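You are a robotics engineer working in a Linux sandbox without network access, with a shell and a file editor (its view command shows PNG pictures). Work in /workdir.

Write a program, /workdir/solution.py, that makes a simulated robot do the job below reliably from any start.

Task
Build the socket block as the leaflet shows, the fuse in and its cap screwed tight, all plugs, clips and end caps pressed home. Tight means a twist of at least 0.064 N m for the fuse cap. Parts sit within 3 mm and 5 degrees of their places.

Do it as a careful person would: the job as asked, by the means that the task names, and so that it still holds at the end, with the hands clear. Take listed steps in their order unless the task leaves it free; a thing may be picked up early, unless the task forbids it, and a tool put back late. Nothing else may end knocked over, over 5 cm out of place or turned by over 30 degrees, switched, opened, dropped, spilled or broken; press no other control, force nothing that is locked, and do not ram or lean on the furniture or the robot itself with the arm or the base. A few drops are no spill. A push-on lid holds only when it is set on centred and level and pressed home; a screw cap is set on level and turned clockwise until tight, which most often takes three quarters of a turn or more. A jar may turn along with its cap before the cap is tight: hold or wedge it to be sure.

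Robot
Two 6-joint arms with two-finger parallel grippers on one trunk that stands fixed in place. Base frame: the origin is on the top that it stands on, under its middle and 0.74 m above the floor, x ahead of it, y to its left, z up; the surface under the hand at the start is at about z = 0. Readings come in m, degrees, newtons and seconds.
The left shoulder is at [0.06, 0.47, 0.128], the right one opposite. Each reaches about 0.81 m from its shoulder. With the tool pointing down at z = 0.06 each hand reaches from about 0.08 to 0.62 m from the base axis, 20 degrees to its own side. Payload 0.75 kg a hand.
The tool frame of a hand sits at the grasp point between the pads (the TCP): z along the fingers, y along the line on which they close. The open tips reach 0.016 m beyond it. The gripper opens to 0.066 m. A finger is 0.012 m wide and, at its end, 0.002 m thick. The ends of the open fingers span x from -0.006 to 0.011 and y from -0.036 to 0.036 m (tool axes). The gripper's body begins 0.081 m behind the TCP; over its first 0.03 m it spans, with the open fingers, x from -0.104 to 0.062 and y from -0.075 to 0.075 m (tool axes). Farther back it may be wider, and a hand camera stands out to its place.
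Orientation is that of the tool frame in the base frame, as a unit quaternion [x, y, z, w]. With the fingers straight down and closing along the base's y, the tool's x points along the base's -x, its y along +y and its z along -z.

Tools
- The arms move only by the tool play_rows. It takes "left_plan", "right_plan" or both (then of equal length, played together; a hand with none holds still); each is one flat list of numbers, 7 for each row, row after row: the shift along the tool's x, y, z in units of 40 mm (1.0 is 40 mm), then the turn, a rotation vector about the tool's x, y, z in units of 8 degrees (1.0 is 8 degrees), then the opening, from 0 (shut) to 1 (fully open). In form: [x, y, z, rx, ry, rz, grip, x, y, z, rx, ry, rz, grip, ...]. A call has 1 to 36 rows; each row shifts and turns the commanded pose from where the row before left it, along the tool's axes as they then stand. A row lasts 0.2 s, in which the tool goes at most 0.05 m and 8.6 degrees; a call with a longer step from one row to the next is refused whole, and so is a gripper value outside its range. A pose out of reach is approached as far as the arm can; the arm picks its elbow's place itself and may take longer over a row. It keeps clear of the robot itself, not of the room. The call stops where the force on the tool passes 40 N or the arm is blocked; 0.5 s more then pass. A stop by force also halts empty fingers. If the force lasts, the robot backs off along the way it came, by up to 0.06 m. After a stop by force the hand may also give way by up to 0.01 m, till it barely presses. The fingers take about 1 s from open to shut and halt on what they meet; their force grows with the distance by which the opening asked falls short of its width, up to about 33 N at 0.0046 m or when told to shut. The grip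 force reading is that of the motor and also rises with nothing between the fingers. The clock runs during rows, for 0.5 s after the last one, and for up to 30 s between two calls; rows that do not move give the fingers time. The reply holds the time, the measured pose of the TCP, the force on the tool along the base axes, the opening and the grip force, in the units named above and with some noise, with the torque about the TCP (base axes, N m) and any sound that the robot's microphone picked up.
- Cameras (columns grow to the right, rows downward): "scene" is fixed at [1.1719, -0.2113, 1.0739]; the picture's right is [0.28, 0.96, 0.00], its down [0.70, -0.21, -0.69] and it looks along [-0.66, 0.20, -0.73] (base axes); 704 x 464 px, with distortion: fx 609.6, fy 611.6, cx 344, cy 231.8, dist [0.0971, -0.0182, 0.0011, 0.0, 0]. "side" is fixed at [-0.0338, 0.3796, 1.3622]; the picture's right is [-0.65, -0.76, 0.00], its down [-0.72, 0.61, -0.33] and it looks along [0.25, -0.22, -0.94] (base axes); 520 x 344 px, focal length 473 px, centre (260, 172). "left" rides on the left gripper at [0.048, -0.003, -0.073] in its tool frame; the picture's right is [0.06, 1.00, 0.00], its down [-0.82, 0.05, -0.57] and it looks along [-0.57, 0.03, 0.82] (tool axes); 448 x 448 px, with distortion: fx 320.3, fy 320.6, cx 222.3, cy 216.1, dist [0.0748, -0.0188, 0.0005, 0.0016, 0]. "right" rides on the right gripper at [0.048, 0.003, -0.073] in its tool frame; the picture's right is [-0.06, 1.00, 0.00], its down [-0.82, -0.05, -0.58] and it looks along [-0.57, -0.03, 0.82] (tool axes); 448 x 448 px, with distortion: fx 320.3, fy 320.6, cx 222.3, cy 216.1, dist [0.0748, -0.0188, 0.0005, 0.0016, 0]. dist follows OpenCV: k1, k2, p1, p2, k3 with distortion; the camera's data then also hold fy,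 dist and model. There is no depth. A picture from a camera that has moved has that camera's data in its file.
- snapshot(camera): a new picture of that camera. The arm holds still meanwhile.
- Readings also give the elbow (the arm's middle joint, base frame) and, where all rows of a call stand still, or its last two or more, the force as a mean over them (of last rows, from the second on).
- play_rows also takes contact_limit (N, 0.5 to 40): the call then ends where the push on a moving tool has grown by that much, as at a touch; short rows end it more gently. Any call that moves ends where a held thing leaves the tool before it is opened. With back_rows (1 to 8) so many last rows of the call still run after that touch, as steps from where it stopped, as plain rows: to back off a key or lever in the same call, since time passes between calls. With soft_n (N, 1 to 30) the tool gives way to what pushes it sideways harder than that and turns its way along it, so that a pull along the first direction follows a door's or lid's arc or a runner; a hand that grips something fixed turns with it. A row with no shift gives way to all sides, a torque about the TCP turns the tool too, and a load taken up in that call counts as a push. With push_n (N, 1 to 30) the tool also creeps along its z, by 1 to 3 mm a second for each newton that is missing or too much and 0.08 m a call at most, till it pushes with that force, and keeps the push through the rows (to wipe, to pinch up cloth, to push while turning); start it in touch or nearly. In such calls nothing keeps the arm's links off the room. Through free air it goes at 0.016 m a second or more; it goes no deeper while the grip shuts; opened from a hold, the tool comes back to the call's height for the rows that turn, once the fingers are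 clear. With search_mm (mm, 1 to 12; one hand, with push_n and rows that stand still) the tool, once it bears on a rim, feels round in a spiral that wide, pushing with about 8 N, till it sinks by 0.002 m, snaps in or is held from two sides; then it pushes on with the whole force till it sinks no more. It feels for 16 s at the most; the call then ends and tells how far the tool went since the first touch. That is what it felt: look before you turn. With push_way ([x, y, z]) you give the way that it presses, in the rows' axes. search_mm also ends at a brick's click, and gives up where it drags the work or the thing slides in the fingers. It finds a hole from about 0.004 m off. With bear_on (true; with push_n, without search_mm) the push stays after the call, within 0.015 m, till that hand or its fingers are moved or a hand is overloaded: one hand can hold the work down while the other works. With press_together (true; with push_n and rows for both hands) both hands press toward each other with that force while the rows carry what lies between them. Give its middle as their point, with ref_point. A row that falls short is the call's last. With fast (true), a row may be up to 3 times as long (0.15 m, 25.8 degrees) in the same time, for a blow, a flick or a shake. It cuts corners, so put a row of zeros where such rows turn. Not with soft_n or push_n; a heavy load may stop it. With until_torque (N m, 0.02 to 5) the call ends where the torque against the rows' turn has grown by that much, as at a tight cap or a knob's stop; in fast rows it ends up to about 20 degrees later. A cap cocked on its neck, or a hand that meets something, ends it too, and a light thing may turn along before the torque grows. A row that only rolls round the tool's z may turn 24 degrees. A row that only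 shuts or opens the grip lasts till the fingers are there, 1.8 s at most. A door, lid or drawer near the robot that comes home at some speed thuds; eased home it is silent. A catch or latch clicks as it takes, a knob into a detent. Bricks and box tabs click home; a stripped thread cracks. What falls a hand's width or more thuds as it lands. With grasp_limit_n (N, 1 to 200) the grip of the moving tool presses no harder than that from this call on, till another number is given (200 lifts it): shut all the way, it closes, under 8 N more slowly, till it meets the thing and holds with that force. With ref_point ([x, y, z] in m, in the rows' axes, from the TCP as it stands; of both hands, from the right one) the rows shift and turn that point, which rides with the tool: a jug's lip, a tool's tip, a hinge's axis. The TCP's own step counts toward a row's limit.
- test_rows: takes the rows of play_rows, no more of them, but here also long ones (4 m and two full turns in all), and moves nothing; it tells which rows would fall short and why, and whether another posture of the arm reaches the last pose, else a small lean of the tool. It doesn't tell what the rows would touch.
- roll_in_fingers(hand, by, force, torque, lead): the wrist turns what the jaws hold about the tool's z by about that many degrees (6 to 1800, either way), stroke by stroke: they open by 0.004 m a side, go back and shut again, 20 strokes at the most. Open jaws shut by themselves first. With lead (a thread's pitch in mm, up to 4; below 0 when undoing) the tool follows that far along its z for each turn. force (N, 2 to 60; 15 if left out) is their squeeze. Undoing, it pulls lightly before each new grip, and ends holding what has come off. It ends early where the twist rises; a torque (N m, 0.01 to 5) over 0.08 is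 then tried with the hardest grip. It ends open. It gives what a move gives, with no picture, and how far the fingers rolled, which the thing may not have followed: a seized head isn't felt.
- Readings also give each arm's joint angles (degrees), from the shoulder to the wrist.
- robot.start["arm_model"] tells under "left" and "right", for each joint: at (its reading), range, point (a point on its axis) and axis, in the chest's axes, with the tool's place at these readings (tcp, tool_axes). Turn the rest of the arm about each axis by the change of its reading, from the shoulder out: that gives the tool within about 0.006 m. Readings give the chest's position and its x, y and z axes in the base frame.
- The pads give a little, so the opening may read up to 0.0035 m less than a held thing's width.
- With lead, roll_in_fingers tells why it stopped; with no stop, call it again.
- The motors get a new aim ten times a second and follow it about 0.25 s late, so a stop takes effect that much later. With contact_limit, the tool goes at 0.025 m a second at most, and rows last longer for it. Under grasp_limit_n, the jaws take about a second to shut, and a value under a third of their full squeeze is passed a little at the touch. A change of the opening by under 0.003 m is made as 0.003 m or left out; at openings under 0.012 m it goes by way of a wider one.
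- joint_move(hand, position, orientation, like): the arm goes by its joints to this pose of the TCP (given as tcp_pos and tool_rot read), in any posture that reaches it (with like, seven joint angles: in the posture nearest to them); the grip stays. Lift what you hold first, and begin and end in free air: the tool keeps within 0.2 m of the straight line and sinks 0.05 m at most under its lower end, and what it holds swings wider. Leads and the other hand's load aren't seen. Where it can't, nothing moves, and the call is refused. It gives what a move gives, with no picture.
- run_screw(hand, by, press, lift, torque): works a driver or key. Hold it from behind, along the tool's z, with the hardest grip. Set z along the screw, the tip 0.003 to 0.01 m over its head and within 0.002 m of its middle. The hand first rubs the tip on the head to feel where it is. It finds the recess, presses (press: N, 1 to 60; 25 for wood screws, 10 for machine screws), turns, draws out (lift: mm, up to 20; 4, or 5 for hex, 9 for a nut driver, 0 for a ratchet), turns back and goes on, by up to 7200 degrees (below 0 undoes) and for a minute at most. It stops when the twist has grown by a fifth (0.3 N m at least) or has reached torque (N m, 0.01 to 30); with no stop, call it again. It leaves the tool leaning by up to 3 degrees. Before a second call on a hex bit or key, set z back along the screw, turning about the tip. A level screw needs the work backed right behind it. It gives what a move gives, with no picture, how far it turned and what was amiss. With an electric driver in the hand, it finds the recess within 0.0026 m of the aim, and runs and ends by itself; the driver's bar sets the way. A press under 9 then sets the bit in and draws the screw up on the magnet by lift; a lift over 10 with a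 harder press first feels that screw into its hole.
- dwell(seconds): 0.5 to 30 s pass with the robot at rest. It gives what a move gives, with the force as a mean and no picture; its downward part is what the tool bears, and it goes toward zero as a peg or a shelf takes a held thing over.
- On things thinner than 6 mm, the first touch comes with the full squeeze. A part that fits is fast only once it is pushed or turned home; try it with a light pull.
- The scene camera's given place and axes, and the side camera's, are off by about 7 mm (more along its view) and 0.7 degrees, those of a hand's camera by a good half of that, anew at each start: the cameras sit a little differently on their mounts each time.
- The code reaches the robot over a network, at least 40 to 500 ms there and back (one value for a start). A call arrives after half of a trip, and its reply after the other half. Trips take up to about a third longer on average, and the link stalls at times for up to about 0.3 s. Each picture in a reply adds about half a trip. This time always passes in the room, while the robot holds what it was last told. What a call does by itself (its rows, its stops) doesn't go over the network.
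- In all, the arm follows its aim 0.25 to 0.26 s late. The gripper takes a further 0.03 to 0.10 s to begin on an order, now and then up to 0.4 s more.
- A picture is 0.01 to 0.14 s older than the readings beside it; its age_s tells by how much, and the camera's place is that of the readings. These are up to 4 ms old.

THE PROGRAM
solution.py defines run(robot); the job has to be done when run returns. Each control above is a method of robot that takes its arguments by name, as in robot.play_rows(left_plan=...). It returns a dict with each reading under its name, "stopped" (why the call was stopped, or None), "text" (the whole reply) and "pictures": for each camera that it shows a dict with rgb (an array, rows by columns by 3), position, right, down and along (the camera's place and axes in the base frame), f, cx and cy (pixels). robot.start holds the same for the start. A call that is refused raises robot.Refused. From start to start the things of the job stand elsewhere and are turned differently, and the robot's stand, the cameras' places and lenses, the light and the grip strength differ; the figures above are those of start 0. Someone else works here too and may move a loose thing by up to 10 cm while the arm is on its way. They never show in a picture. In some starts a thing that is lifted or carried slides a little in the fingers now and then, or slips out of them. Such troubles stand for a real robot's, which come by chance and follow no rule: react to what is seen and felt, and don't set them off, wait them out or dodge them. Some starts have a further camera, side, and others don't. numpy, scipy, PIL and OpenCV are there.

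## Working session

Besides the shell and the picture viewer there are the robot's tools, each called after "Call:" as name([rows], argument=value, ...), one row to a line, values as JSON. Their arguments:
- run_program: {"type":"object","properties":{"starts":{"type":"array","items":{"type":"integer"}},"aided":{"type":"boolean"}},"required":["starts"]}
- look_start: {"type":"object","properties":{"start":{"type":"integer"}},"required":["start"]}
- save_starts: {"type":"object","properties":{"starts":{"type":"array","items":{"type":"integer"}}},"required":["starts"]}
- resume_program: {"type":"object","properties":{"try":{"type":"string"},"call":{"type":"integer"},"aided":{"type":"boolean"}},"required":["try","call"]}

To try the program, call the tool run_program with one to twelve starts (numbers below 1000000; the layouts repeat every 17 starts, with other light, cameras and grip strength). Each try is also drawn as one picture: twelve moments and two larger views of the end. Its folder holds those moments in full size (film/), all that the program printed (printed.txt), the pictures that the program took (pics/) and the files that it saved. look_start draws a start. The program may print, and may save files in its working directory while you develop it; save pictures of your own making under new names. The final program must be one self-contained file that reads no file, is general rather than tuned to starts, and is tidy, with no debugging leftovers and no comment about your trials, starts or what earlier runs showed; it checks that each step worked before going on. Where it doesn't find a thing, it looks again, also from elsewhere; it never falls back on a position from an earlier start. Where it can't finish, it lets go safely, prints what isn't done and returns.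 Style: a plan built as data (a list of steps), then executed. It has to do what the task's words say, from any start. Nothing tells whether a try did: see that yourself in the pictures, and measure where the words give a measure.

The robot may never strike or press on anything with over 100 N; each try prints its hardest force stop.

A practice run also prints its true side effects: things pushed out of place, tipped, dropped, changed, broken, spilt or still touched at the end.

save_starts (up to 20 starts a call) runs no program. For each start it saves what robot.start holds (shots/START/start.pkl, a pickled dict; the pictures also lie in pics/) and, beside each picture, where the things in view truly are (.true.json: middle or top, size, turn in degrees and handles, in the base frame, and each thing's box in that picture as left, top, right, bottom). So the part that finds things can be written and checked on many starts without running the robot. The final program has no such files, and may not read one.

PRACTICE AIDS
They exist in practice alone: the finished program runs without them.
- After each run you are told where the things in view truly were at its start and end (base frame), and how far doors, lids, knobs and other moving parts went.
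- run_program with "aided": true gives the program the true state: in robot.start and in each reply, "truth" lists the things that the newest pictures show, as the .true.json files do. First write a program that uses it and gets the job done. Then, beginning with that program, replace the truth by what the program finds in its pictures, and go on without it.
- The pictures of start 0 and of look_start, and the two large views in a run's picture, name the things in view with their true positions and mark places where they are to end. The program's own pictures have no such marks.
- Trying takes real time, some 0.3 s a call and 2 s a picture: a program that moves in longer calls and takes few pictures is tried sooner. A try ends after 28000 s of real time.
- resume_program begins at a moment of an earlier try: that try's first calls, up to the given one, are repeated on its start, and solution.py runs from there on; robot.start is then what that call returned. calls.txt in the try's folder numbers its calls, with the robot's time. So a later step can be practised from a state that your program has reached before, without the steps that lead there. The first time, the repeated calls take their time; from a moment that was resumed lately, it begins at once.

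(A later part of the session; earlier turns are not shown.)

View /workdir/tmp/a.png

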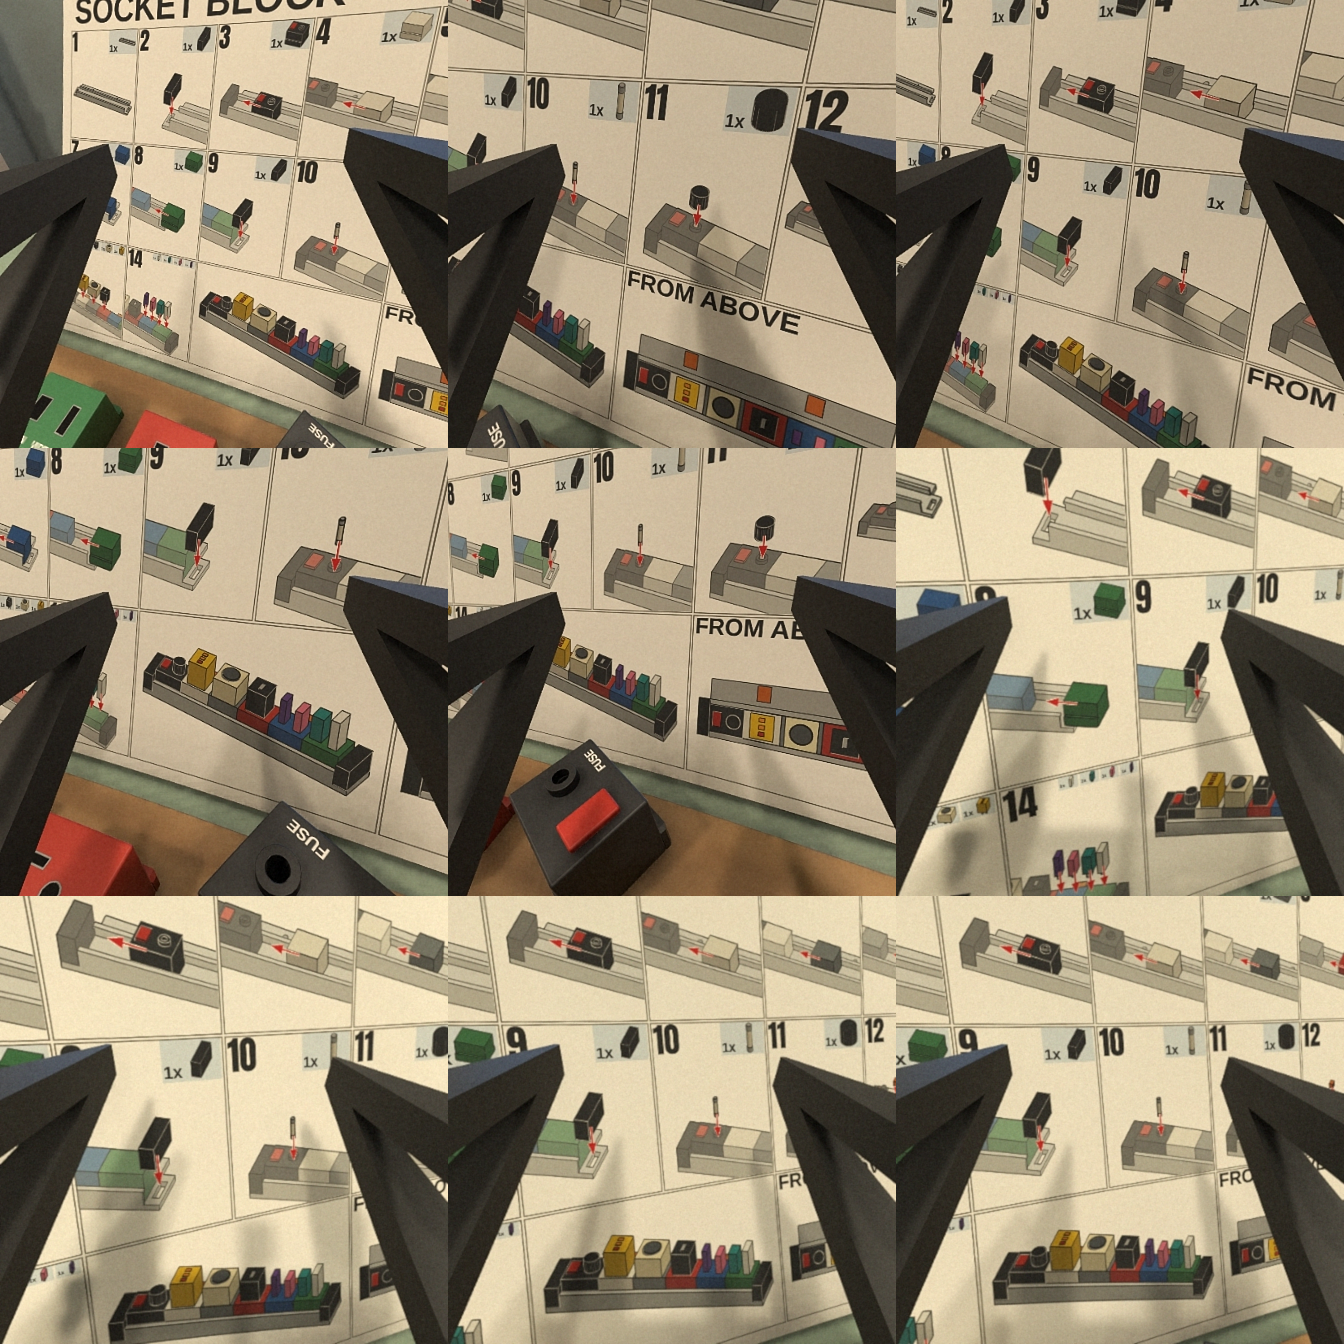

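```bash
cd /workdir; cat > tmp/base.py <<'EOF'
import numpy as np, time, pickle
from scipy.spatial.transform import Rotation as Rot
import cv2
DOWN=np.array([[-1,0,0],[0,1,0],[0,0,-1.]])
def rows(p0,R0,p1,R1,g,step=0.04,ang=8):
    rv=Rot.from_matrix(R0.T@R1).as_rotvec()
    n=int(max(1,np.ceil(np.linalg.norm(p1-p0)/step),np.ceil(np.degrees(np.linalg.norm(rv))/ang)))
    out=[];R=R0.copy()
    for i in range(n):
        d=R.T@(p1-p0)/n
        out+=list(d/0.04)+list(np.degrees(rv)/n/8)+[g]
        R=R@Rot.from_rotvec(rv/n).as_matrix()
    return [float(x) for x in out]
def frame(yaw,pitch):
    z=np.array([np.cos(np.radians(yaw))*np.cos(np.radians(pitch)),np.sin(np.radians(yaw))*np.cos(np.radians(pitch)),-np.sin(np.radians(pitch))])
    y=np.cross(z,[0,0,1.]);y/=np.linalg.norm(y)
    return np.c_[np.cross(y,z),y,z]
def E(ax,a): return Rot.from_euler(ax,a,degrees=True).as_matrix()
class X:
    def __init__(s,robot):
        s.r=robot;st=robot.start;s.k=0;s.log=[]
        s.cmd={h:(np.array(st[h+'_tcp_pos']),Rot.from_quat(st[h+'_tool_rot']).as_matrix()) for h in('left','right')}
    def upd(s,h,r,p,R):
        s.last=r
        extra=[l for l in r['text'].split('\n') if not l.startswith(('left','right','chest','time')) or 'reach' in l]
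        if extra: print('   ',extra); s.cmd[h]=(np.array(r[h+'_tcp_pos']),Rot.from_quat(r[h+'_tool_rot']).as_matrix())
        else: s.cmd[h]=(np.array(p),R)
    def go(s,h,p,R,g=1,**kw):
        r=s.r.play_rows(**{h+'_plan':rows(*s.cmd[h],np.array(p),R,g)},**kw); s.upd(h,r,p,R); return r
    def jm(s,h,p,R):
        r=s.r.joint_move(hand=h,position=list(map(float,p)),orientation=list(Rot.from_matrix(R).as_quat())); s.upd(h,r,p,R); return r
    def snap(s,h):
        r=s.r.snapshot(camera=h)
        cv2.imwrite(f'v{s.k}.png',r['pictures'][h]['rgb'][:,:,::-1])
        pickle.dump(dict(cam=h,pic=r['pictures'][h],read={k:v for k,v in s.last.items() if k!='pictures'},truth=r.get('truth'),cmd=s.cmd.get(h)),open(f'v{s.k}.pkl','wb'))
        s.k+=1
    def look(s,h,tgt,dist,yaw,lean=0):
        # camera axis through tgt; yaw = heading of the camera, lean = tool lean (negative: camera more vertical)
        R=E('z',yaw)@E('y',-lean)@DOWN
        cam=np.array([0.048,0,-0.073]);ax=np.array([-0.57,0,0.82])
        p=np.array(tgt)-R@(cam+ax*dist)
        s.go(h,p,R); s.snap(h); return p
EOF
cat > tmp/mont.py <<'EOF'
import cv2,numpy as np,sys,glob
d=sys.argv[1]; idx=eval(sys.argv[2]); nc=int(sys.argv[3]) if len(sys.argv)>3 else 3
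flip=len(sys.argv)>4 and sys.argv[4]=='f'
ims=[cv2.imread(f'{d}/v{s}.png') for s in idx]
if flip: ims=[np.ascontiguousarray(i[::-1,::-1]) for i in ims]
for i,s in zip(ims,idx): cv2.putText(i,str(s),(5,20),0,0.7,(0,255,255),2)
while len(ims)%nc: ims.append(ims[0]*0)
cv2.imwrite('tmp/a.png',np.vstack([np.hstack(ims[i:i+nc]) for i in range(0,len(ims),nc)]))
EOF
cat tmp/base.py > solution.py; cat >> solution.py <<'EOF'
def run(robot):
    x=X(robot)
    x.go('left',[0.25,0.35,0.25],DOWN)
    for h,s,ps in (('right',1,([0.56,-0.13,0.27],[0.53,-0.14,0.2],[0.52,-0.13,0.15])),('left',-1,([0.56,0.15,0.27],[0.53,0.17,0.2],[0.52,0.17,0.15]))):
        Rt=frame(5*s,5)
        x.jm(h,[0.45,-0.1*s,0.25],Rt)
        for p in ps:
            x.go(h,p,Rt); x.snap(h)
        x.go(h,[0.45,-0.1*s,0.25],Rt)
        x.jm(h,[0.25,-0.35*s,0.25],DOWN)
    h='right'
    x.look(h,[0.33,-0.13,0.02],0.17,0)
    x.look(h,[0.33,-0.13,0.02],0.17,90)
    x.look(h,[0.33,-0.13,0.02],0.2,90,30)
    x.look(h,[0.33,0.0,0.02],0.2,60,10)
    x.look(h,[0.30,-0.30,0.02],0.2,0)
    x.look(h,[0.38,-0.30,0.02],0.19,0)
    x.look(h,[0.45,-0.38,0.02],0.16,0)
    x.look(h,[0.45,-0.15,0.03],0.18,30)
    x.look(h,[0.19,-0.33,0.01],0.16,-60)
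    x.go(h,[0.25,-0.35,0.25],DOWN)
    h='left'
    x.look(h,[0.33,0.16,0.02],0.16,0)
    x.look(h,[0.33,0.16,0.02],0.16,-90,20)
    x.look(h,[0.30,0.36,0.02],0.2,0)
    x.look(h,[0.42,0.33,0.02],0.2,0)
    x.look(h,[0.45,0.41,0.02],0.19,0)
    x.look(h,[0.47,0.12,0.02],0.2,-40,10)
    x.look(h,[0.47,0.0,0.03],0.19,-45,15)
    x.go(h,[0.25,0.35,0.25],DOWN)
    x.look(h,[0.142,0.332,0.01],0.16,-90)
    x.go(h,[0.25,0.35,0.25],DOWN)
    x.look(h,[0.45,0.41,0.02],0.19,120)
EOF
```

```text
(no output)
```

Call:
run_program(starts=[0], aided=true)

```text
start 0: the program ran to its end; ended at 68 s after 58 calls; force stops 0; side effects: none; picture: runs/004_start0/film.png
truly, at the start (base frame, m): switch module middle [0.494, -0.008, 0.033], turned 65.0 degrees; white outlet module middle [0.466, 0.309, 0.03], turned -180.0 degrees; grey outlet module middle [0.428, -0.096, 0.03], turned 93.0 degrees; red outlet module middle [0.47, 0.075, 0.03], turned -90.0 degrees; charger module middle [0.463, -0.199, 0.03], turned -109.0 degrees; data module middle [0.47, 0.155, 0.03], turned -90.0 degrees; fuse middle [0.375, -0.34, 0.028], turned -90.0 degrees; end cap middle [0.142, 0.332, 0.009], turned 130.0 degrees; end cap middle [0.411, 0.308, 0.019], turned 10.0 degrees; fuse cap middle [0.518, -0.344, 0.02], turned 7.0 degrees; cord clip middle [0.181, -0.336, 0.009], turned 78.0 degrees; cord clip middle [0.371, -0.309, 0.019], turned 72.0 degrees; outlet tester middle [0.297, 0.376, 0.037], turned 179.0 degrees; plug timer middle [0.488, 0.391, 0.03], turned 14.0 degrees; phone charger middle [0.402, 0.43, 0.025], turned -86.0 degrees; memory stick middle [0.24, -0.265, 0.042], turned 0.0 degrees
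truly, at the end (base frame, m): switch module middle [0.494, -0.008, 0.033], turned 64.0 degrees; white outlet module middle [0.466, 0.309, 0.03], turned -180.0 degrees; grey outlet module middle [0.428, -0.096, 0.03], turned 93.0 degrees; red outlet module middle [0.47, 0.075, 0.03], turned -90.0 degrees; charger module middle [0.463, -0.199, 0.03], turned -109.0 degrees; data module middle [0.47, 0.155, 0.03], turned -90.0 degrees; fuse middle [0.375, -0.34, 0.028], turned -90.0 degrees; end cap middle [0.142, 0.332, 0.009], turned 130.0 degrees; end cap middle [0.411, 0.308, 0.019], turned 10.0 degrees; fuse cap middle [0.518, -0.344, 0.02], turned 7.0 degrees; cord clip middle [0.181, -0.336, 0.009], turned 78.0 degrees; cord clip middle [0.371, -0.309, 0.019], turned 72.0 degrees; outlet tester middle [0.297, 0.376, 0.037], turned 179.0 degrees; plug timer middle [0.488, 0.391, 0.03], turned 14.0 degrees; phone charger middle [0.402, 0.43, 0.025], turned -86.0 degrees; memory stick middle [0.24, -0.265, 0.042], turned 0.0 degrees
    ["left hand out of reach, approached as far as the arm can: row 11 (row 11: the arm would meet the robot's body; short by 0.009 m and 4.0 degrees)"]
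```

```bash
cd /workdir; python3 tmp/mont.py runs/004_start0 "range(6)"; cp tmp/a.png tmp/b.png; python3 tmp/mont.py runs/004_start0 "range(6,15)" 3 f;  cp tmp/a.png tmp/c.png; python3 tmp/mont.py runs/004_start0 "range(15,24)" 3 f
```

```text
(no output)
```

View /workdir/tmp/b.png

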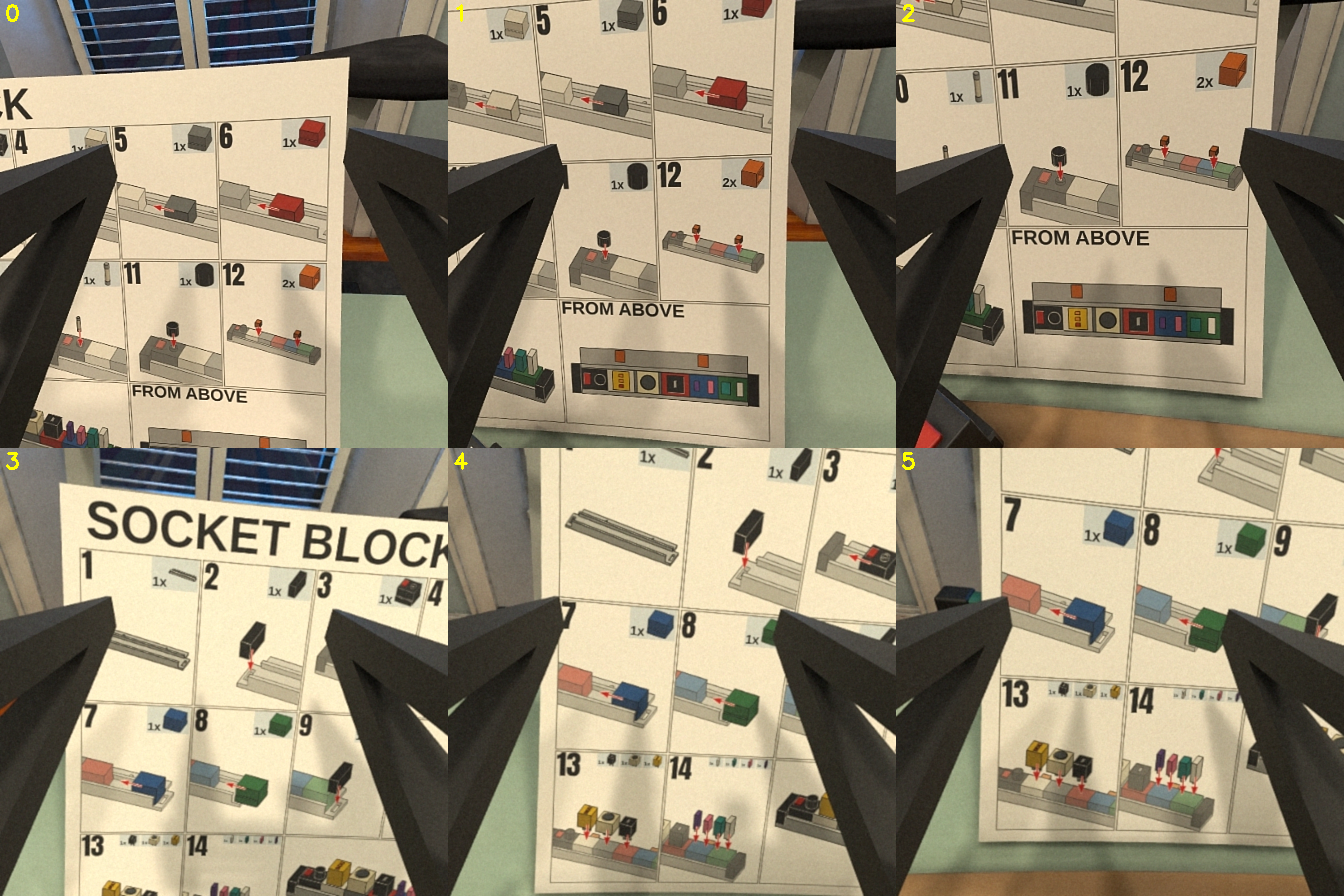

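View /workdir/tmp/c.png

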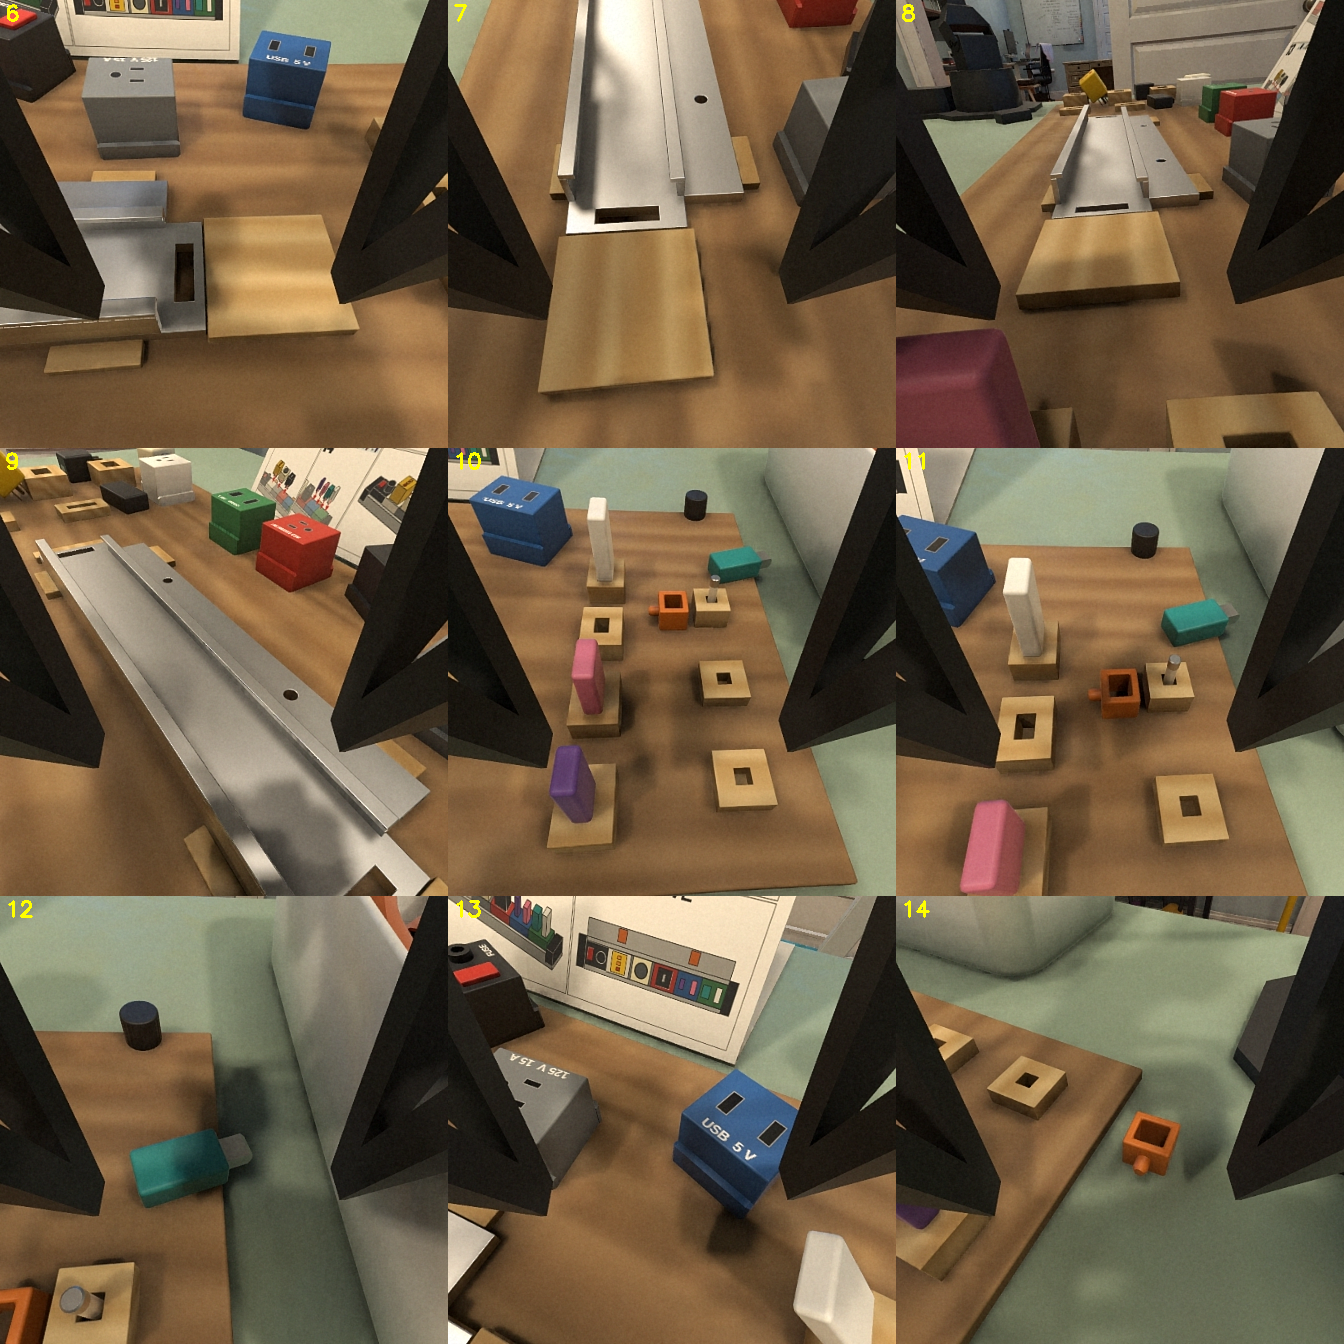

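View /workdir/tmp/a.png

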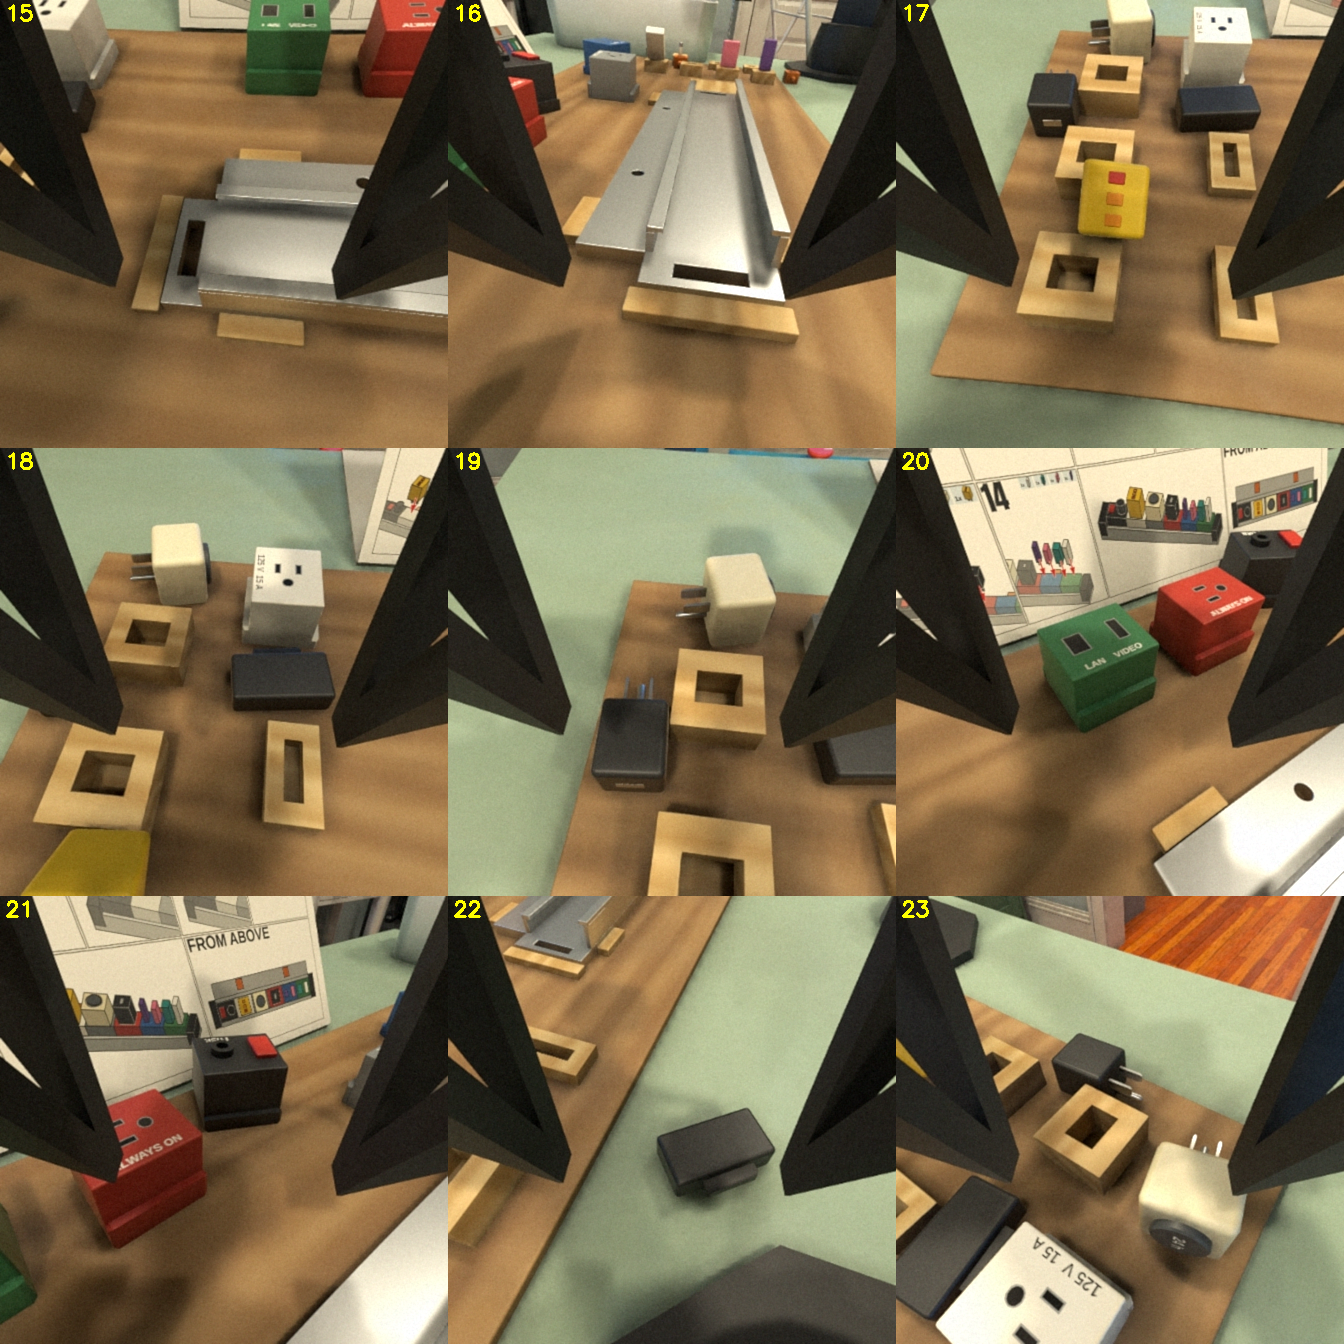

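```bash
cd /workdir
python3 - <<'EOF'
import pickle,numpy as np,cv2
from scipy.spatial.transform import Rotation as Rot
from scipy.optimize import least_squares
np.set_printoptions(precision=3,suppress=True,linewidth=150)
d=pickle.load(open('/workdir/runs/004_start0/v10.pkl','rb'))
print(d['truth']); print({k:v for k,v in d['pic'].items() if k!='rgb'}); print(d['read'].keys())
for k in (6,10,17,23):
    d=pickle.load(open(f'/workdir/runs/004_start0/v{k}.pkl','rb'));h=d['cam'];p=d['pic']
    Rc=np.c_[p['right'],p['down'],p['along']]
    Rt=Rot.from_quat(d['read'][h+'_tool_rot']).as_matrix();pt=np.array(d['read'][h+'_tcp_pos'])
    print(k,h,Rt.T@(p['position']-pt)*1000,(Rt.T@Rc).ravel(),(pt-d['cmd'][0])*1000,np.degrees(Rot.from_matrix(Rt@d['cmd'][1].T).as_rotvec()))
EOF
```

```text
[{'name': 'switch module', 'centre': [0.494, -0.008, 0.033], 'size': [0.05, 0.05, 0.045], 'yaw': 65.0, 'tilt': 0, 'foot_top_z': [0.01, 0.055]}, {'name': 'white outlet module', 'centre': [0.466, 0.309, 0.03], 'size': [0.05, 0.05, 0.04], 'yaw': -180.0, 'tilt': 0, 'foot_top_z': [0.01, 0.05]}, {'name': 'grey outlet module', 'centre': [0.428, -0.096, 0.03], 'size': [0.05, 0.05, 0.04], 'yaw': 93.0, 'tilt': 0, 'foot_top_z': [0.01, 0.05]}, {'name': 'red outlet module', 'centre': [0.47, 0.075, 0.03], 'size': [0.05, 0.05, 0.04], 'yaw': -90.0, 'tilt': 0, 'foot_top_z': [0.01, 0.05]}, {'name': 'charger module', 'centre': [0.463, -0.199, 0.03], 'size': [0.05, 0.05, 0.04], 'yaw': -109.0, 'tilt': 0, 'foot_top_z': [0.01, 0.05]}, {'name': 'data module', 'centre': [0.47, 0.155, 0.03], 'size': [0.05, 0.05, 0.04], 'yaw': -90.0, 'tilt': 0, 'foot_top_z': [0.01, 0.05]}, {'name': 'fuse', 'centre': [0.375, -0.34, 0.028], 'size': [0.006, 0.006, 0.032], 'yaw': -90.0, 'tilt': 0, 'foot_top_z': [0.012, 0.044]}, {'name': 'end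 cap', 'centre': [0.142, 0.332, 0.009], 'size': [0.018, 0.058, 0.039], 'yaw': 130.0, 'tilt': 90, 'foot_top_z': [0.0, 0.018]}, {'name': 'end cap', 'centre': [0.411, 0.308, 0.019], 'size': [0.018, 0.058, 0.039], 'yaw': 10.0, 'tilt': 90, 'foot_top_z': [0.01, 0.028]}, {'name': 'fuse cap', 'centre': [0.518, -0.344, 0.02], 'size': [0.021, 0.021, 0.019], 'yaw': 7.0, 'tilt': 0, 'foot_top_z': [0.01, 0.029]}, {'name': 'cord clip', 'centre': [0.181, -0.336, 0.009], 'size': [0.018, 0.022, 0.027], 'yaw': 78.0, 'tilt': 90, 'foot_top_z': [0.0, 0.018]}, {'name': 'cord clip', 'centre': [0.371, -0.309, 0.019], 'size': [0.018, 0.022, 0.027], 'yaw': 72.0, 'tilt': 90, 'foot_top_z': [0.01, 0.028]}, {'name': 'outlet tester', 'centre': [0.297, 0.376, 0.037], 'size': [0.036, 0.032, 0.062], 'yaw': 179.0, 'tilt': 33, 'foot_top_z': [-0.001, 0.075]}, {'name': 'plug timer', 'centre': [0.488, 0.391, 0.03], 'size': [0.042, 0.04, 0.058], 'yaw': 14.0, 'tilt': 90, 'foot_top_z': [0.01, 0.05]}, {'name': 'phone charger', 'centre': [0.402, 0.43, 0.025], 'size': [0.032, 0.03, 0.058], 'yaw': -86.0, 'tilt': 90, 'foot_top_z': [0.01, 0.04]}, {'name': 'memory stick', 'centre': [0.24, -0.265, 0.042], 'size': [0.018, 0.009, 0.049], 'yaw': 0.0, 'tilt': 0, 'foot_top_z': [0.017, 0.066]}]
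{'position': array([ 0.186, -0.296,  0.179]), 'right': array([ 0.047,  0.999, -0.011]), 'down': array([ 0.822, -0.032,  0.568]), 'along': array([ 0.567, -0.036, -0.823]), 'f': 320.3, 'cx': 222.3, 'cy': 216.1, 'fy': 320.6, 'dist': array([ 0.075, -0.019,  0.001,  0.002,  0.   ]), 'model': 'radial', 'age_s': 0.094}
dict_keys(['stopped', 'text', 'time', 'left_tcp_pos', 'left_tool_rot', 'left_ft_force', 'left_moment', 'left_width', 'left_gripper_force', 'left_joint angles', 'left_elbow', 'right_tcp_pos', 'right_tool_rot', 'right_ft_force', 'right_moment', 'right_width', 'right_gripper_force', 'right_joint angles', 'right_elbow', "right joints allow a turn about the tool's z of", 'chest position', 'chest axes', 'truth'])
6 right [ 47.973   3.678 -72.476] [-0.057 -0.817 -0.574  0.998 -0.047 -0.033  0.    -0.575  0.818] [-2.5 -7.4 -4.9] [-0.802  0.458  0.115]
10 right [ 48.901   2.353 -72.739] [-0.059 -0.816 -0.575  0.998 -0.047 -0.035  0.001 -0.576  0.818] [ 0.7  1.9 -5.4] [-0.573  0.573  0.688]
17 left [ 47.029  -3.329 -72.276] [ 0.064 -0.815 -0.575  0.998  0.053  0.037  0.    -0.577  0.817] [ 0.1 -0.1 -3.7] [ 0.344  0.917 -0.573]
23 left [ 48.494  -3.915 -71.827] [ 0.062 -0.817 -0.573  0.998  0.051  0.036 -0.    -0.574  0.819] [-6.05  -2.479 -0.5  ] [-0.069  0.569 -0.925]
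```

```bash
cd /workdir; cat > tmp/ba0.py <<'EOF'
import pickle,numpy as np,cv2
from scipy.spatial.transform import Rotation as Rot
from scipy.optimize import least_squares
np.set_printoptions(precision=2,suppress=True,linewidth=150)
P=dict(xc=330,yl=165,yr=-165,zf=16,wf=29,sw=15,s0=4,s1=13,px0=301,px1=359,py0=-166,py1=-225,pz=16,xh=372,yh0=-80,yh1=80,zs=16,xs=388,wl=18,zl=30,
 hx=15,hy=13,hz=24,ux=15,uy=13,uz=28,by0=-370,by1=440,bx0=205,bx1=535,ex=25,ey=13,ez=20,qx=25,qy=25,qz=32,cx0=260,cx1=320,q1=345,q2=435,mw=22)
obs={6:[('px1,py0,pz',205,217),('px1,py1,pz',322,215),('px0,py1,pz',357,329),('px0,py0,pz',208,333),('xc+sw,yr+s1,zf',175,244),('xc+sw,yr+s0,zf',193,244),('xc-sw,yr+s0,zf',193,301),('xc-sw,yr+s1,zf',174,302),('xs,yr+wl,zs',167,181),
  ('428-22,-96+25,50',83,97),('428-22,-96-25,50',174,95)][:-2],
7:[('px0,py0,pz',560,235),('px1,py0,pz',694,229),('px1,py1,pz',713,375),('px0,py1,pz',540,390),('xc-sw,yr+s1,zf',596,208),('xc+sw,yr+s1,zf',658,205),('xc+sw,yr+s0,zf',660,220),('xc-sw,yr+s0,zf',594,223),('xh,yh0,zs',700,99),('xs,yr+wl,zs',744,193),('xc-wf,yr+wl,zl',559,179),('xc+wf,yr+wl,zl',684,178),('xc-wf,yr,zf',566,233),('xc+wf,yr,zf',688,227)],
8:[('px0,py0,pz',1053,219),('px1,py0,pz',1157,212),('px1,py1,pz',1180,281),('px0,py1,pz',1016,295),('xh,yh0,zs',1160,160),('xh,yh1,zs',1143,126),('xs,yr+wl,zs',1201,194),('xc-wf,yr+wl,zl',1052,179),('xc+wf,yr+wl,zl',1149,176),('xc-wf,yl-wl,zl',1086,105),('xc+wf,yl-wl,zl',1125,105)],
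9:[('xh,yh0,zs',290,695),('xh,yh1,zs',168,580),('xs,yr+wl,zs',430,790),('xc+wf,yr+wl,zl',388,829),('xc-wf,yl-wl,zl',36,540),('xc+wf,yl-wl,zl',108,535),('xs,yl-wl,zs',146,544),('xc+sw,yr+s1,zf',381,864)],
10:[('cx0+hx,-340+hy,hz',713,750),('cx0+hx,-340-hy,hz',767,749),('cx0-hx,-340-hy,hz',776,805),('cx0-hx,-340+hy,hz',715,807),('cx1+hx,-340+hy,hz',699,661),('cx1+hx,-340-hy,hz',744,661),('cx1-hx,-340-hy,hz',750,698),('cx1-hx,-340+hy,hz',701,698),('375,-340,44',715,578),('240,-265,66',569,755),('bx0,by0,10',856,881),('bx1,by0,10',734,514),('518,-344,29',696,495),('350+ux,-265+uy,uz',583,608),('350+ux,-265-uy,uz',623,608),('350-ux,-265-uy,uz',621,644),('240-ux,-265-uy,uz',613,843),('240-ux,-265+uy,uz',547,845)],
11:[('cx1+hx,-340+hy,hz',1156,774),('cx1+hx,-340-hy,hz',1214,774),('cx1-hx,-340-hy,hz',1228,839),('cx1-hx,-340+hy,hz',1161,841),('375,-340,44',1174,660),('bx1,by0,10',1188,548),('518,-344,29',1145,530),('350+ux,-265+uy,uz',1003,697),('350+ux,-265-uy,uz',1054,697),('350-ux,-265-uy,uz',1052,758),('350-ux,-265+uy,uz',992,758)],
15:[('xc+sw,yl-s0,zf',188,220),('xc+sw,yl-s1,zf',205,220),('xc-sw,yl-s1,zf',196,276),('xc-sw,yl-s0,zf',178,276),('xs,yl-wl,zs',224,159),('xc-wf,yl,zf',161,303),('xc+wf,yl,zf',184,199),('xc-wf,yl-wl,zl',198,289),('xc+wf,yl-wl,zl',219,184),('xh,yh1,zs',363,183),('470-25,155+mw,50',250,29),('470-25,155-mw,50',329,31)],
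16:[('xc+sw,yl-s1,zf',675,264),('xc-sw,yl-s1,zf',747,272),('xc-sw,yl-s0,zf',749,287),('xc+sw,yl-s0,zf',672,279),('xh,yh1,zs',638,173),('xh,yh0,zs',666,108),('xs,yl-wl,zs',576,243),('xc+wf,yl,zf',640,283),('xc-wf,yl,zf',786,299),('xc-wf,yl-wl,zl',787,235),('xc+wf,yl-wl,zl',646,226),('xc-wf,yr+wl,zl',742,81),('xc+wf,yr+wl,zl',692,80)],
17:[('255+qx,390+qy,qz',1040,231),('255+qx,390-qy,qz',1120,235),('255-qx,390-qy,qz',1114,322),('255-qx,390+qy,qz',1017,317),('bx0,by1,10',932,374),('bx1,by1,10',1059,31),('355+ex,300+ey,ez',1208,132),('355+ex,300-ey,ez',1246,133),('355-ex,300-ey,ez',1256,190),('355-ex,300+ey,ez',1210,189),('260-ex,300-ey,ez',1279,343),('260-ex,300+ey,ez',1217,339),('q1+qx,390+qy,qz',1069,126),('q1+qx,390-qy,qz',1134,129),('q2+qx,390+qy,qz',1088,55),('q2+qx,390-qy,qz',1143,57),('q2-qx,390-qy,qz',1140,93),('q2-qx,390+qy,qz',1079,91)],
18:[('355+ex,300+ey,ez',269,723),('355+ex,300-ey,ez',319,725),('355-ex,300-ey,ez',324,828),('355-ex,300+ey,ez',263,824),('q1+qx,390-qy,qz',164,731),('q1-qx,390-qy,qz',142,827),('q1-qx,390+qy,qz',34,822),('q2+qx,390+qy,qz',121,603),('q2+qx,390-qy,qz',194,606),('q2-qx,390-qy,qz',180,663),('bx1,by1,10',106,552),('466+mw,309+25,50',255,547),('466+mw,309-25,50',321,550),('466-mw,309-25,50',324,603),('466-mw,309+25,50',248,600)]}
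names=list(P);V={}
for k in obs:
    p=pickle.load(open(f'runs/004_start0/v{k}.pkl','rb'))['pic'];V[k]=p
    j=(k-6)%9;o=np.array([j%3*448,j//3*448])
    uv=np.array([447-(np.array(x[1:])-o) for x in obs[k]],float)
    K=np.array([[p['f'],0,p['cx']],[0,p['fy'],p['cy']],[0,0,1]])
    p['n']=cv2.undistortPoints(uv[:,None],K,p['dist'])[:,0];p['R']=np.c_[p['right'],p['down'],p['along']]
def res(x):
    d=dict(zip(names,x));out=[(x[:len(names)]-list(P.values()))/30]
    for i,k in enumerate(obs):
        e=x[len(names)+6*i:][:6];p=V[k]
        X=np.array([eval(o[0],d) for o in obs[k]],float)
        R=Rot.from_rotvec(np.radians(e[3:])).as_matrix()@p['R'];c=p['position']*1000+e[:3]
        Y=(X-c)@R;out+=[((Y[:,:2]/Y[:,2:]-p['n'])*320).ravel(),e[:3]/8,e[3:]/5]
    return np.concatenate(out)
r=least_squares(res,np.r_[list(P.values()),np.zeros(6*len(obs))],loss='soft_l1')
print({n:round(float(v),1) for n,v in zip(names,r.x)},np.median(abs(r.fun)),np.sort(abs(r.fun))[-10:])
for i,k in enumerate(obs):
    e=r.x[len(names)+6*i:][:6];p=V[k];R=Rot.from_rotvec(np.radians(e[3:])).as_matrix()
    d=pickle.load(open(f'runs/004_start0/v{k}.pkl','rb'));t=np.array(d['read'][d['cam']+'_tcp_pos'])*1000-p['position']*1000
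    print(k,e,'tcp err',e[:3]+R@t-t,d['read'][d['cam']+'_joint angles'])
EOF
python3 tmp/ba0.py
```

```text
{'xc': 314.2, 'yl': 206.7, 'yr': -141.7, 'zf': 10.1, 'wf': 29.5, 'sw': 16.1, 's0': 4.7, 's1': 13.7, 'px0': 282.6, 'px1': 347.0, 'py0': -143.6, 'py1': -209.8, 'pz': 11.0, 'xh': 362.6, 'yh0': -43.9, 'yh1': 109.2, 'zs': 11.1, 'xs': 376.9, 'wl': 19.7, 'zl': 25.5, 'hx': 13.8, 'hy': 14.6, 'hz': 21.8, 'ux': 17.0, 'uy': 13.2, 'uz': 21.3, 'by0': -387.0, 'by1': 455.7, 'bx0': 205.0, 'bx1': 527.8, 'ex': 26.5, 'ey': 14.1, 'ez': 16.9, 'qx': 23.5, 'qy': 23.3, 'qz': 32.1, 'cx0': 248.4, 'cx1': 308.2, 'q1': 341.1, 'q2': 427.8, 'mw': 23.5} 0.4833742302146149 [ 3.56  4.25  4.66  5.78  5.8   6.52  6.72  7.   12.57 13.29]
6 [ 3.76 -8.99 -4.47 -1.79 -1.8  -0.19] tcp err [  6.   -11.4   -2.77] [56.7, 13.6, 0.0, 100.9, 0.0, 66.5, 56.5]
7 [-2.1  -0.23 -3.56 -2.54 -3.36 -1.18] tcp err [ 3.18 -3.63 -5.26] [47.3, 13.9, 0.0, 101.7, -0.1, 66.0, -42.5]
8 [-0.6   0.04 -4.86 -2.42  0.05  0.84] tcp err [-1.75 -1.74 -8.08] [27.4, 3.5, 0.0, 126.7, 38.7, 44.3, -89.7]
9 [-6.41  2.08 -8.23 -1.77 -4.64 -1.52] tcp err [-0.   -0.83 -6.82] [59.9, 16.8, 0.0, 94.7, 0.3, 59.0, -0.5]
10 [ 9.62  8.7  -3.86 -5.14 -1.26 -0.72] tcp err [11.13  1.58 -2.25] [44.6, -15.6, 0.0, 130.8, 0.0, 65.7, 43.8]
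11 [ 6.61  7.42 -2.67 -5.32 -0.77 -0.9 ] tcp err [ 7.48 -0.09 -1.38] [33.3, -4.0, 0.0, 120.3, 0.2, 64.7, 33.2]
15 [-4.85  6.94 -0.37  0.52  0.84  2.58] tcp err [-6.21  9.63 -0.97] [53.6, 10.8, 0.0, 106.4, -0.2, 64.1, 53.7]
16 [-4.81  9.32 -1.85  0.07  0.56  3.01] tcp err [-1.72  9.55 -1.96] [34.1, 5.2, 0.0, 121.4, 22.9, 45.2, -71.0]
17 [ 0.59 -4.35  4.05  1.74  2.63  2.8 ] tcp err [-3.07  0.05  2.2 ] [32.1, -23.6, 0.0, 137.2, 0.2, 67.4, 31.4]
18 [-1.15 -1.92  3.38  0.93  2.2   2.74] tcp err [-4.23  1.37  1.78] [25.5, -2.2, 0.0, 116.3, 0.2, 66.5, 25.4]
```

```bash
mkdir -p /workdir/src; cd /workdir; cat > src/a_geom.py <<'EOF'
"""Builds the socket block of the leaflet with two soft arms and their hand cameras.

Lengths are in millimetres and angles in degrees unless a name says otherwise. Poses are 4x4 matrices.
The "world" frame is tied to the wooden board as the cameras see it.
"""
import itertools

import cv2
import numpy as np
from scipy.spatial.transform import Rotation

HANDS = ("left", "right")
EX, EY, EZ = np.eye(3)


# ---------------------------------------------------------------- poses

def rot(axis, degrees):
    return rotv(unit(np.asarray(axis, float)) * degrees)


def rotv(vector):
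    """Rotation matrix of a rotation vector in degrees."""
    return cv2.Rodrigues(np.radians(np.asarray(vector, float)))[0]


def logv(R):
    return np.degrees(Rotation.from_matrix(R[:3, :3]).as_rotvec())


def unit(v):
    return v / (np.linalg.norm(v, axis=-1, keepdims=True) + 1e-12)


def norm(v):
    return float(np.linalg.norm(v))


def pose(R=None, p=(0, 0, 0)):
    T = np.eye(4)
    if R is not None:
        T[:3, :3] = R[:3, :3]
    T[:3, 3] = p
    return T


def shift(x=0.0, y=0.0, z=0.0):
    return pose(None, (x, y, z))


def turn(axis, degrees):
    return pose(rot(axis, degrees))


def inv(T):
    return pose(T[:3, :3].T, -T[:3, :3].T @ T[:3, 3])


def apply(T, points):
    return np.asarray(points, float) @ T[:3, :3].T + T[:3, 3]


def moved(T, step):
    """T shifted by step[:3] and turned about its own origin by step[3:], both in the outer frame's axes."""
    R = rotv(step[3:]) @ T[:3, :3] if len(step) > 3 else T
    return pose(R, T[:3, 3] + step[:3])


def gap(A, B):
    """The step that moves B onto A."""
    return np.r_[A[:3, 3] - B[:3, 3], logv(A[:3, :3] @ B[:3, :3].T)]


def axes(z, y):
    """The rotation with this z axis whose y axis is nearest to y."""
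    z = unit(np.asarray(z, float))
    x = unit(np.cross(y, z))
    return np.c_[x, np.cross(z, x), z]


def wrap(degrees, period=360.0):
    return (degrees + period / 2) % period - period / 2


def heading(v):
    return float(np.degrees(np.arctan2(v[1], v[0])))


def angle_between(a, b):
    return float(np.degrees(np.arccos(np.clip(unit(a) @ unit(b), -1, 1))))


DOWN = axes(-EZ, EY)


class Chain:
    """Kinematics of one arm, in the base frame."""

    def __init__(self, model, chest):
        keep = [0, 1, 3, 4, 5, 6]
        self.keep = keep
        self.rest = np.array(model["at"], float)[keep]
        self.limits = np.array(model["range"], float)[keep]
        self.points = apply(chest, 1000 * np.array(model["point"], float)[keep])
        self.axes = unit(np.array(model["axis"], float)[keep]) @ chest[:3, :3].T
        u, _, vt = np.linalg.svd(np.array(model["tool_axes"], float).T)
        self.tool = chest @ pose(u @ vt, 1000 * np.array(model["tcp"], float))

    def forward(self, q):
        """The tool's pose, and the joints' points and axes."""
        T = np.eye(4)
        points, directions = [], []
        for point, axis, angle in zip(self.points, self.axes, q - self.rest):
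            points.append(apply(T, point))
            directions.append(T[:3, :3] @ axis)
            R = rotv(axis * angle)
            T = T @ pose(R, point - R @ point)
        return T @ self.tool, np.array(points), np.array(directions)

    def jacobian(self, q):
        """The tool's pose and its step per degree of each joint."""
        T, points, directions = self.forward(q)
        return T, np.r_[np.radians(np.cross(directions, T[:3, 3] - points)).T, directions.T]

    def inverse(self, target, q):
        """Joint angles near q that give the pose, or None."""
        q = q.copy()
        weight = np.array([1, 1, 1, 3, 3, 3.0])
        for _ in range(30):
            T, J = self.jacobian(q)
            error = gap(target, T) * weight
            if norm(error) < 0.05:
                return q
            J = J * weight[:, None]
            step = np.linalg.solve(J.T @ J + 0.02 * np.eye(6), J.T @ error)
            q += step * min(1.0, 20 / np.abs(step).max())
        return None

    def margin(self, q):
        return float(np.minimum(q - self.limits[:, 0], self.limits[:, 1] - q).min())
EOF
cat src/a_geom.py tmp/base.py > solution.py; cat >> solution.py <<'EOF'
def run(robot):
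    x=X(robot); st=robot.start
    rng=np.random.default_rng(1)
    chest=pose(np.array(st['chest axes']).T,1000*np.array(st['chest position']))
    x.go('left',[0.25,0.40,0.25],DOWN)
    for h,s in (('right',-1),('left',1)):
        ch=Chain(st['arm_model'][h],chest); q=np.array(x.last[h+'_joint angles'])[ch.keep]
        n=0
        while n<60:
            tgt=np.array([rng.uniform(230,480),s*rng.uniform(-80,420),20])
            yaw=rng.uniform(-130,130); R=rotv([rng.normal()*10,rng.normal()*10,0])@rot(EZ,yaw)@DOWN
            p=tgt-R@(np.array([48,0,-73])+np.array([-0.57,0,0.82])*rng.uniform(150,240))
            if p[2]<92 or p[0]>480 or p[0]<170 or (p[1]<-370 and p[2]<170): continue
            T0=pose(x.cmd[h][1],x.cmd[h][0]*1000); T1=pose(R,p); g=gap(T1,T0)
            if norm(g[3:])>100 or norm(g[:3])>220: continue
            qq=q;ok=True
            for f in np.linspace(0,1,7)[1:]:
                qq=ch.inverse(moved(T0,g*f),qq)
                if qq is None or ch.margin(qq)<8 or qq[2]<28 or qq[2]>145 or qq[4]<20: ok=False;break
            if not ok: continue
            q=qq; n+=1
            x.go(h,p/1000,R); r=robot.play_rows(**{h+'_plan':[0,0,0,0,0,0,1]*2}); x.last=r; x.snap(h)
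        x.jm(h,[0.25,s*0.4,0.25],DOWN)
        for g in (1,.8,.6,.4,.2,0):
            x.last=robot.play_rows(**{h+'_plan':[0,0,0,0,0,0,g]*3}); x.snap(h)
EOF
```

```text
(no output)
```

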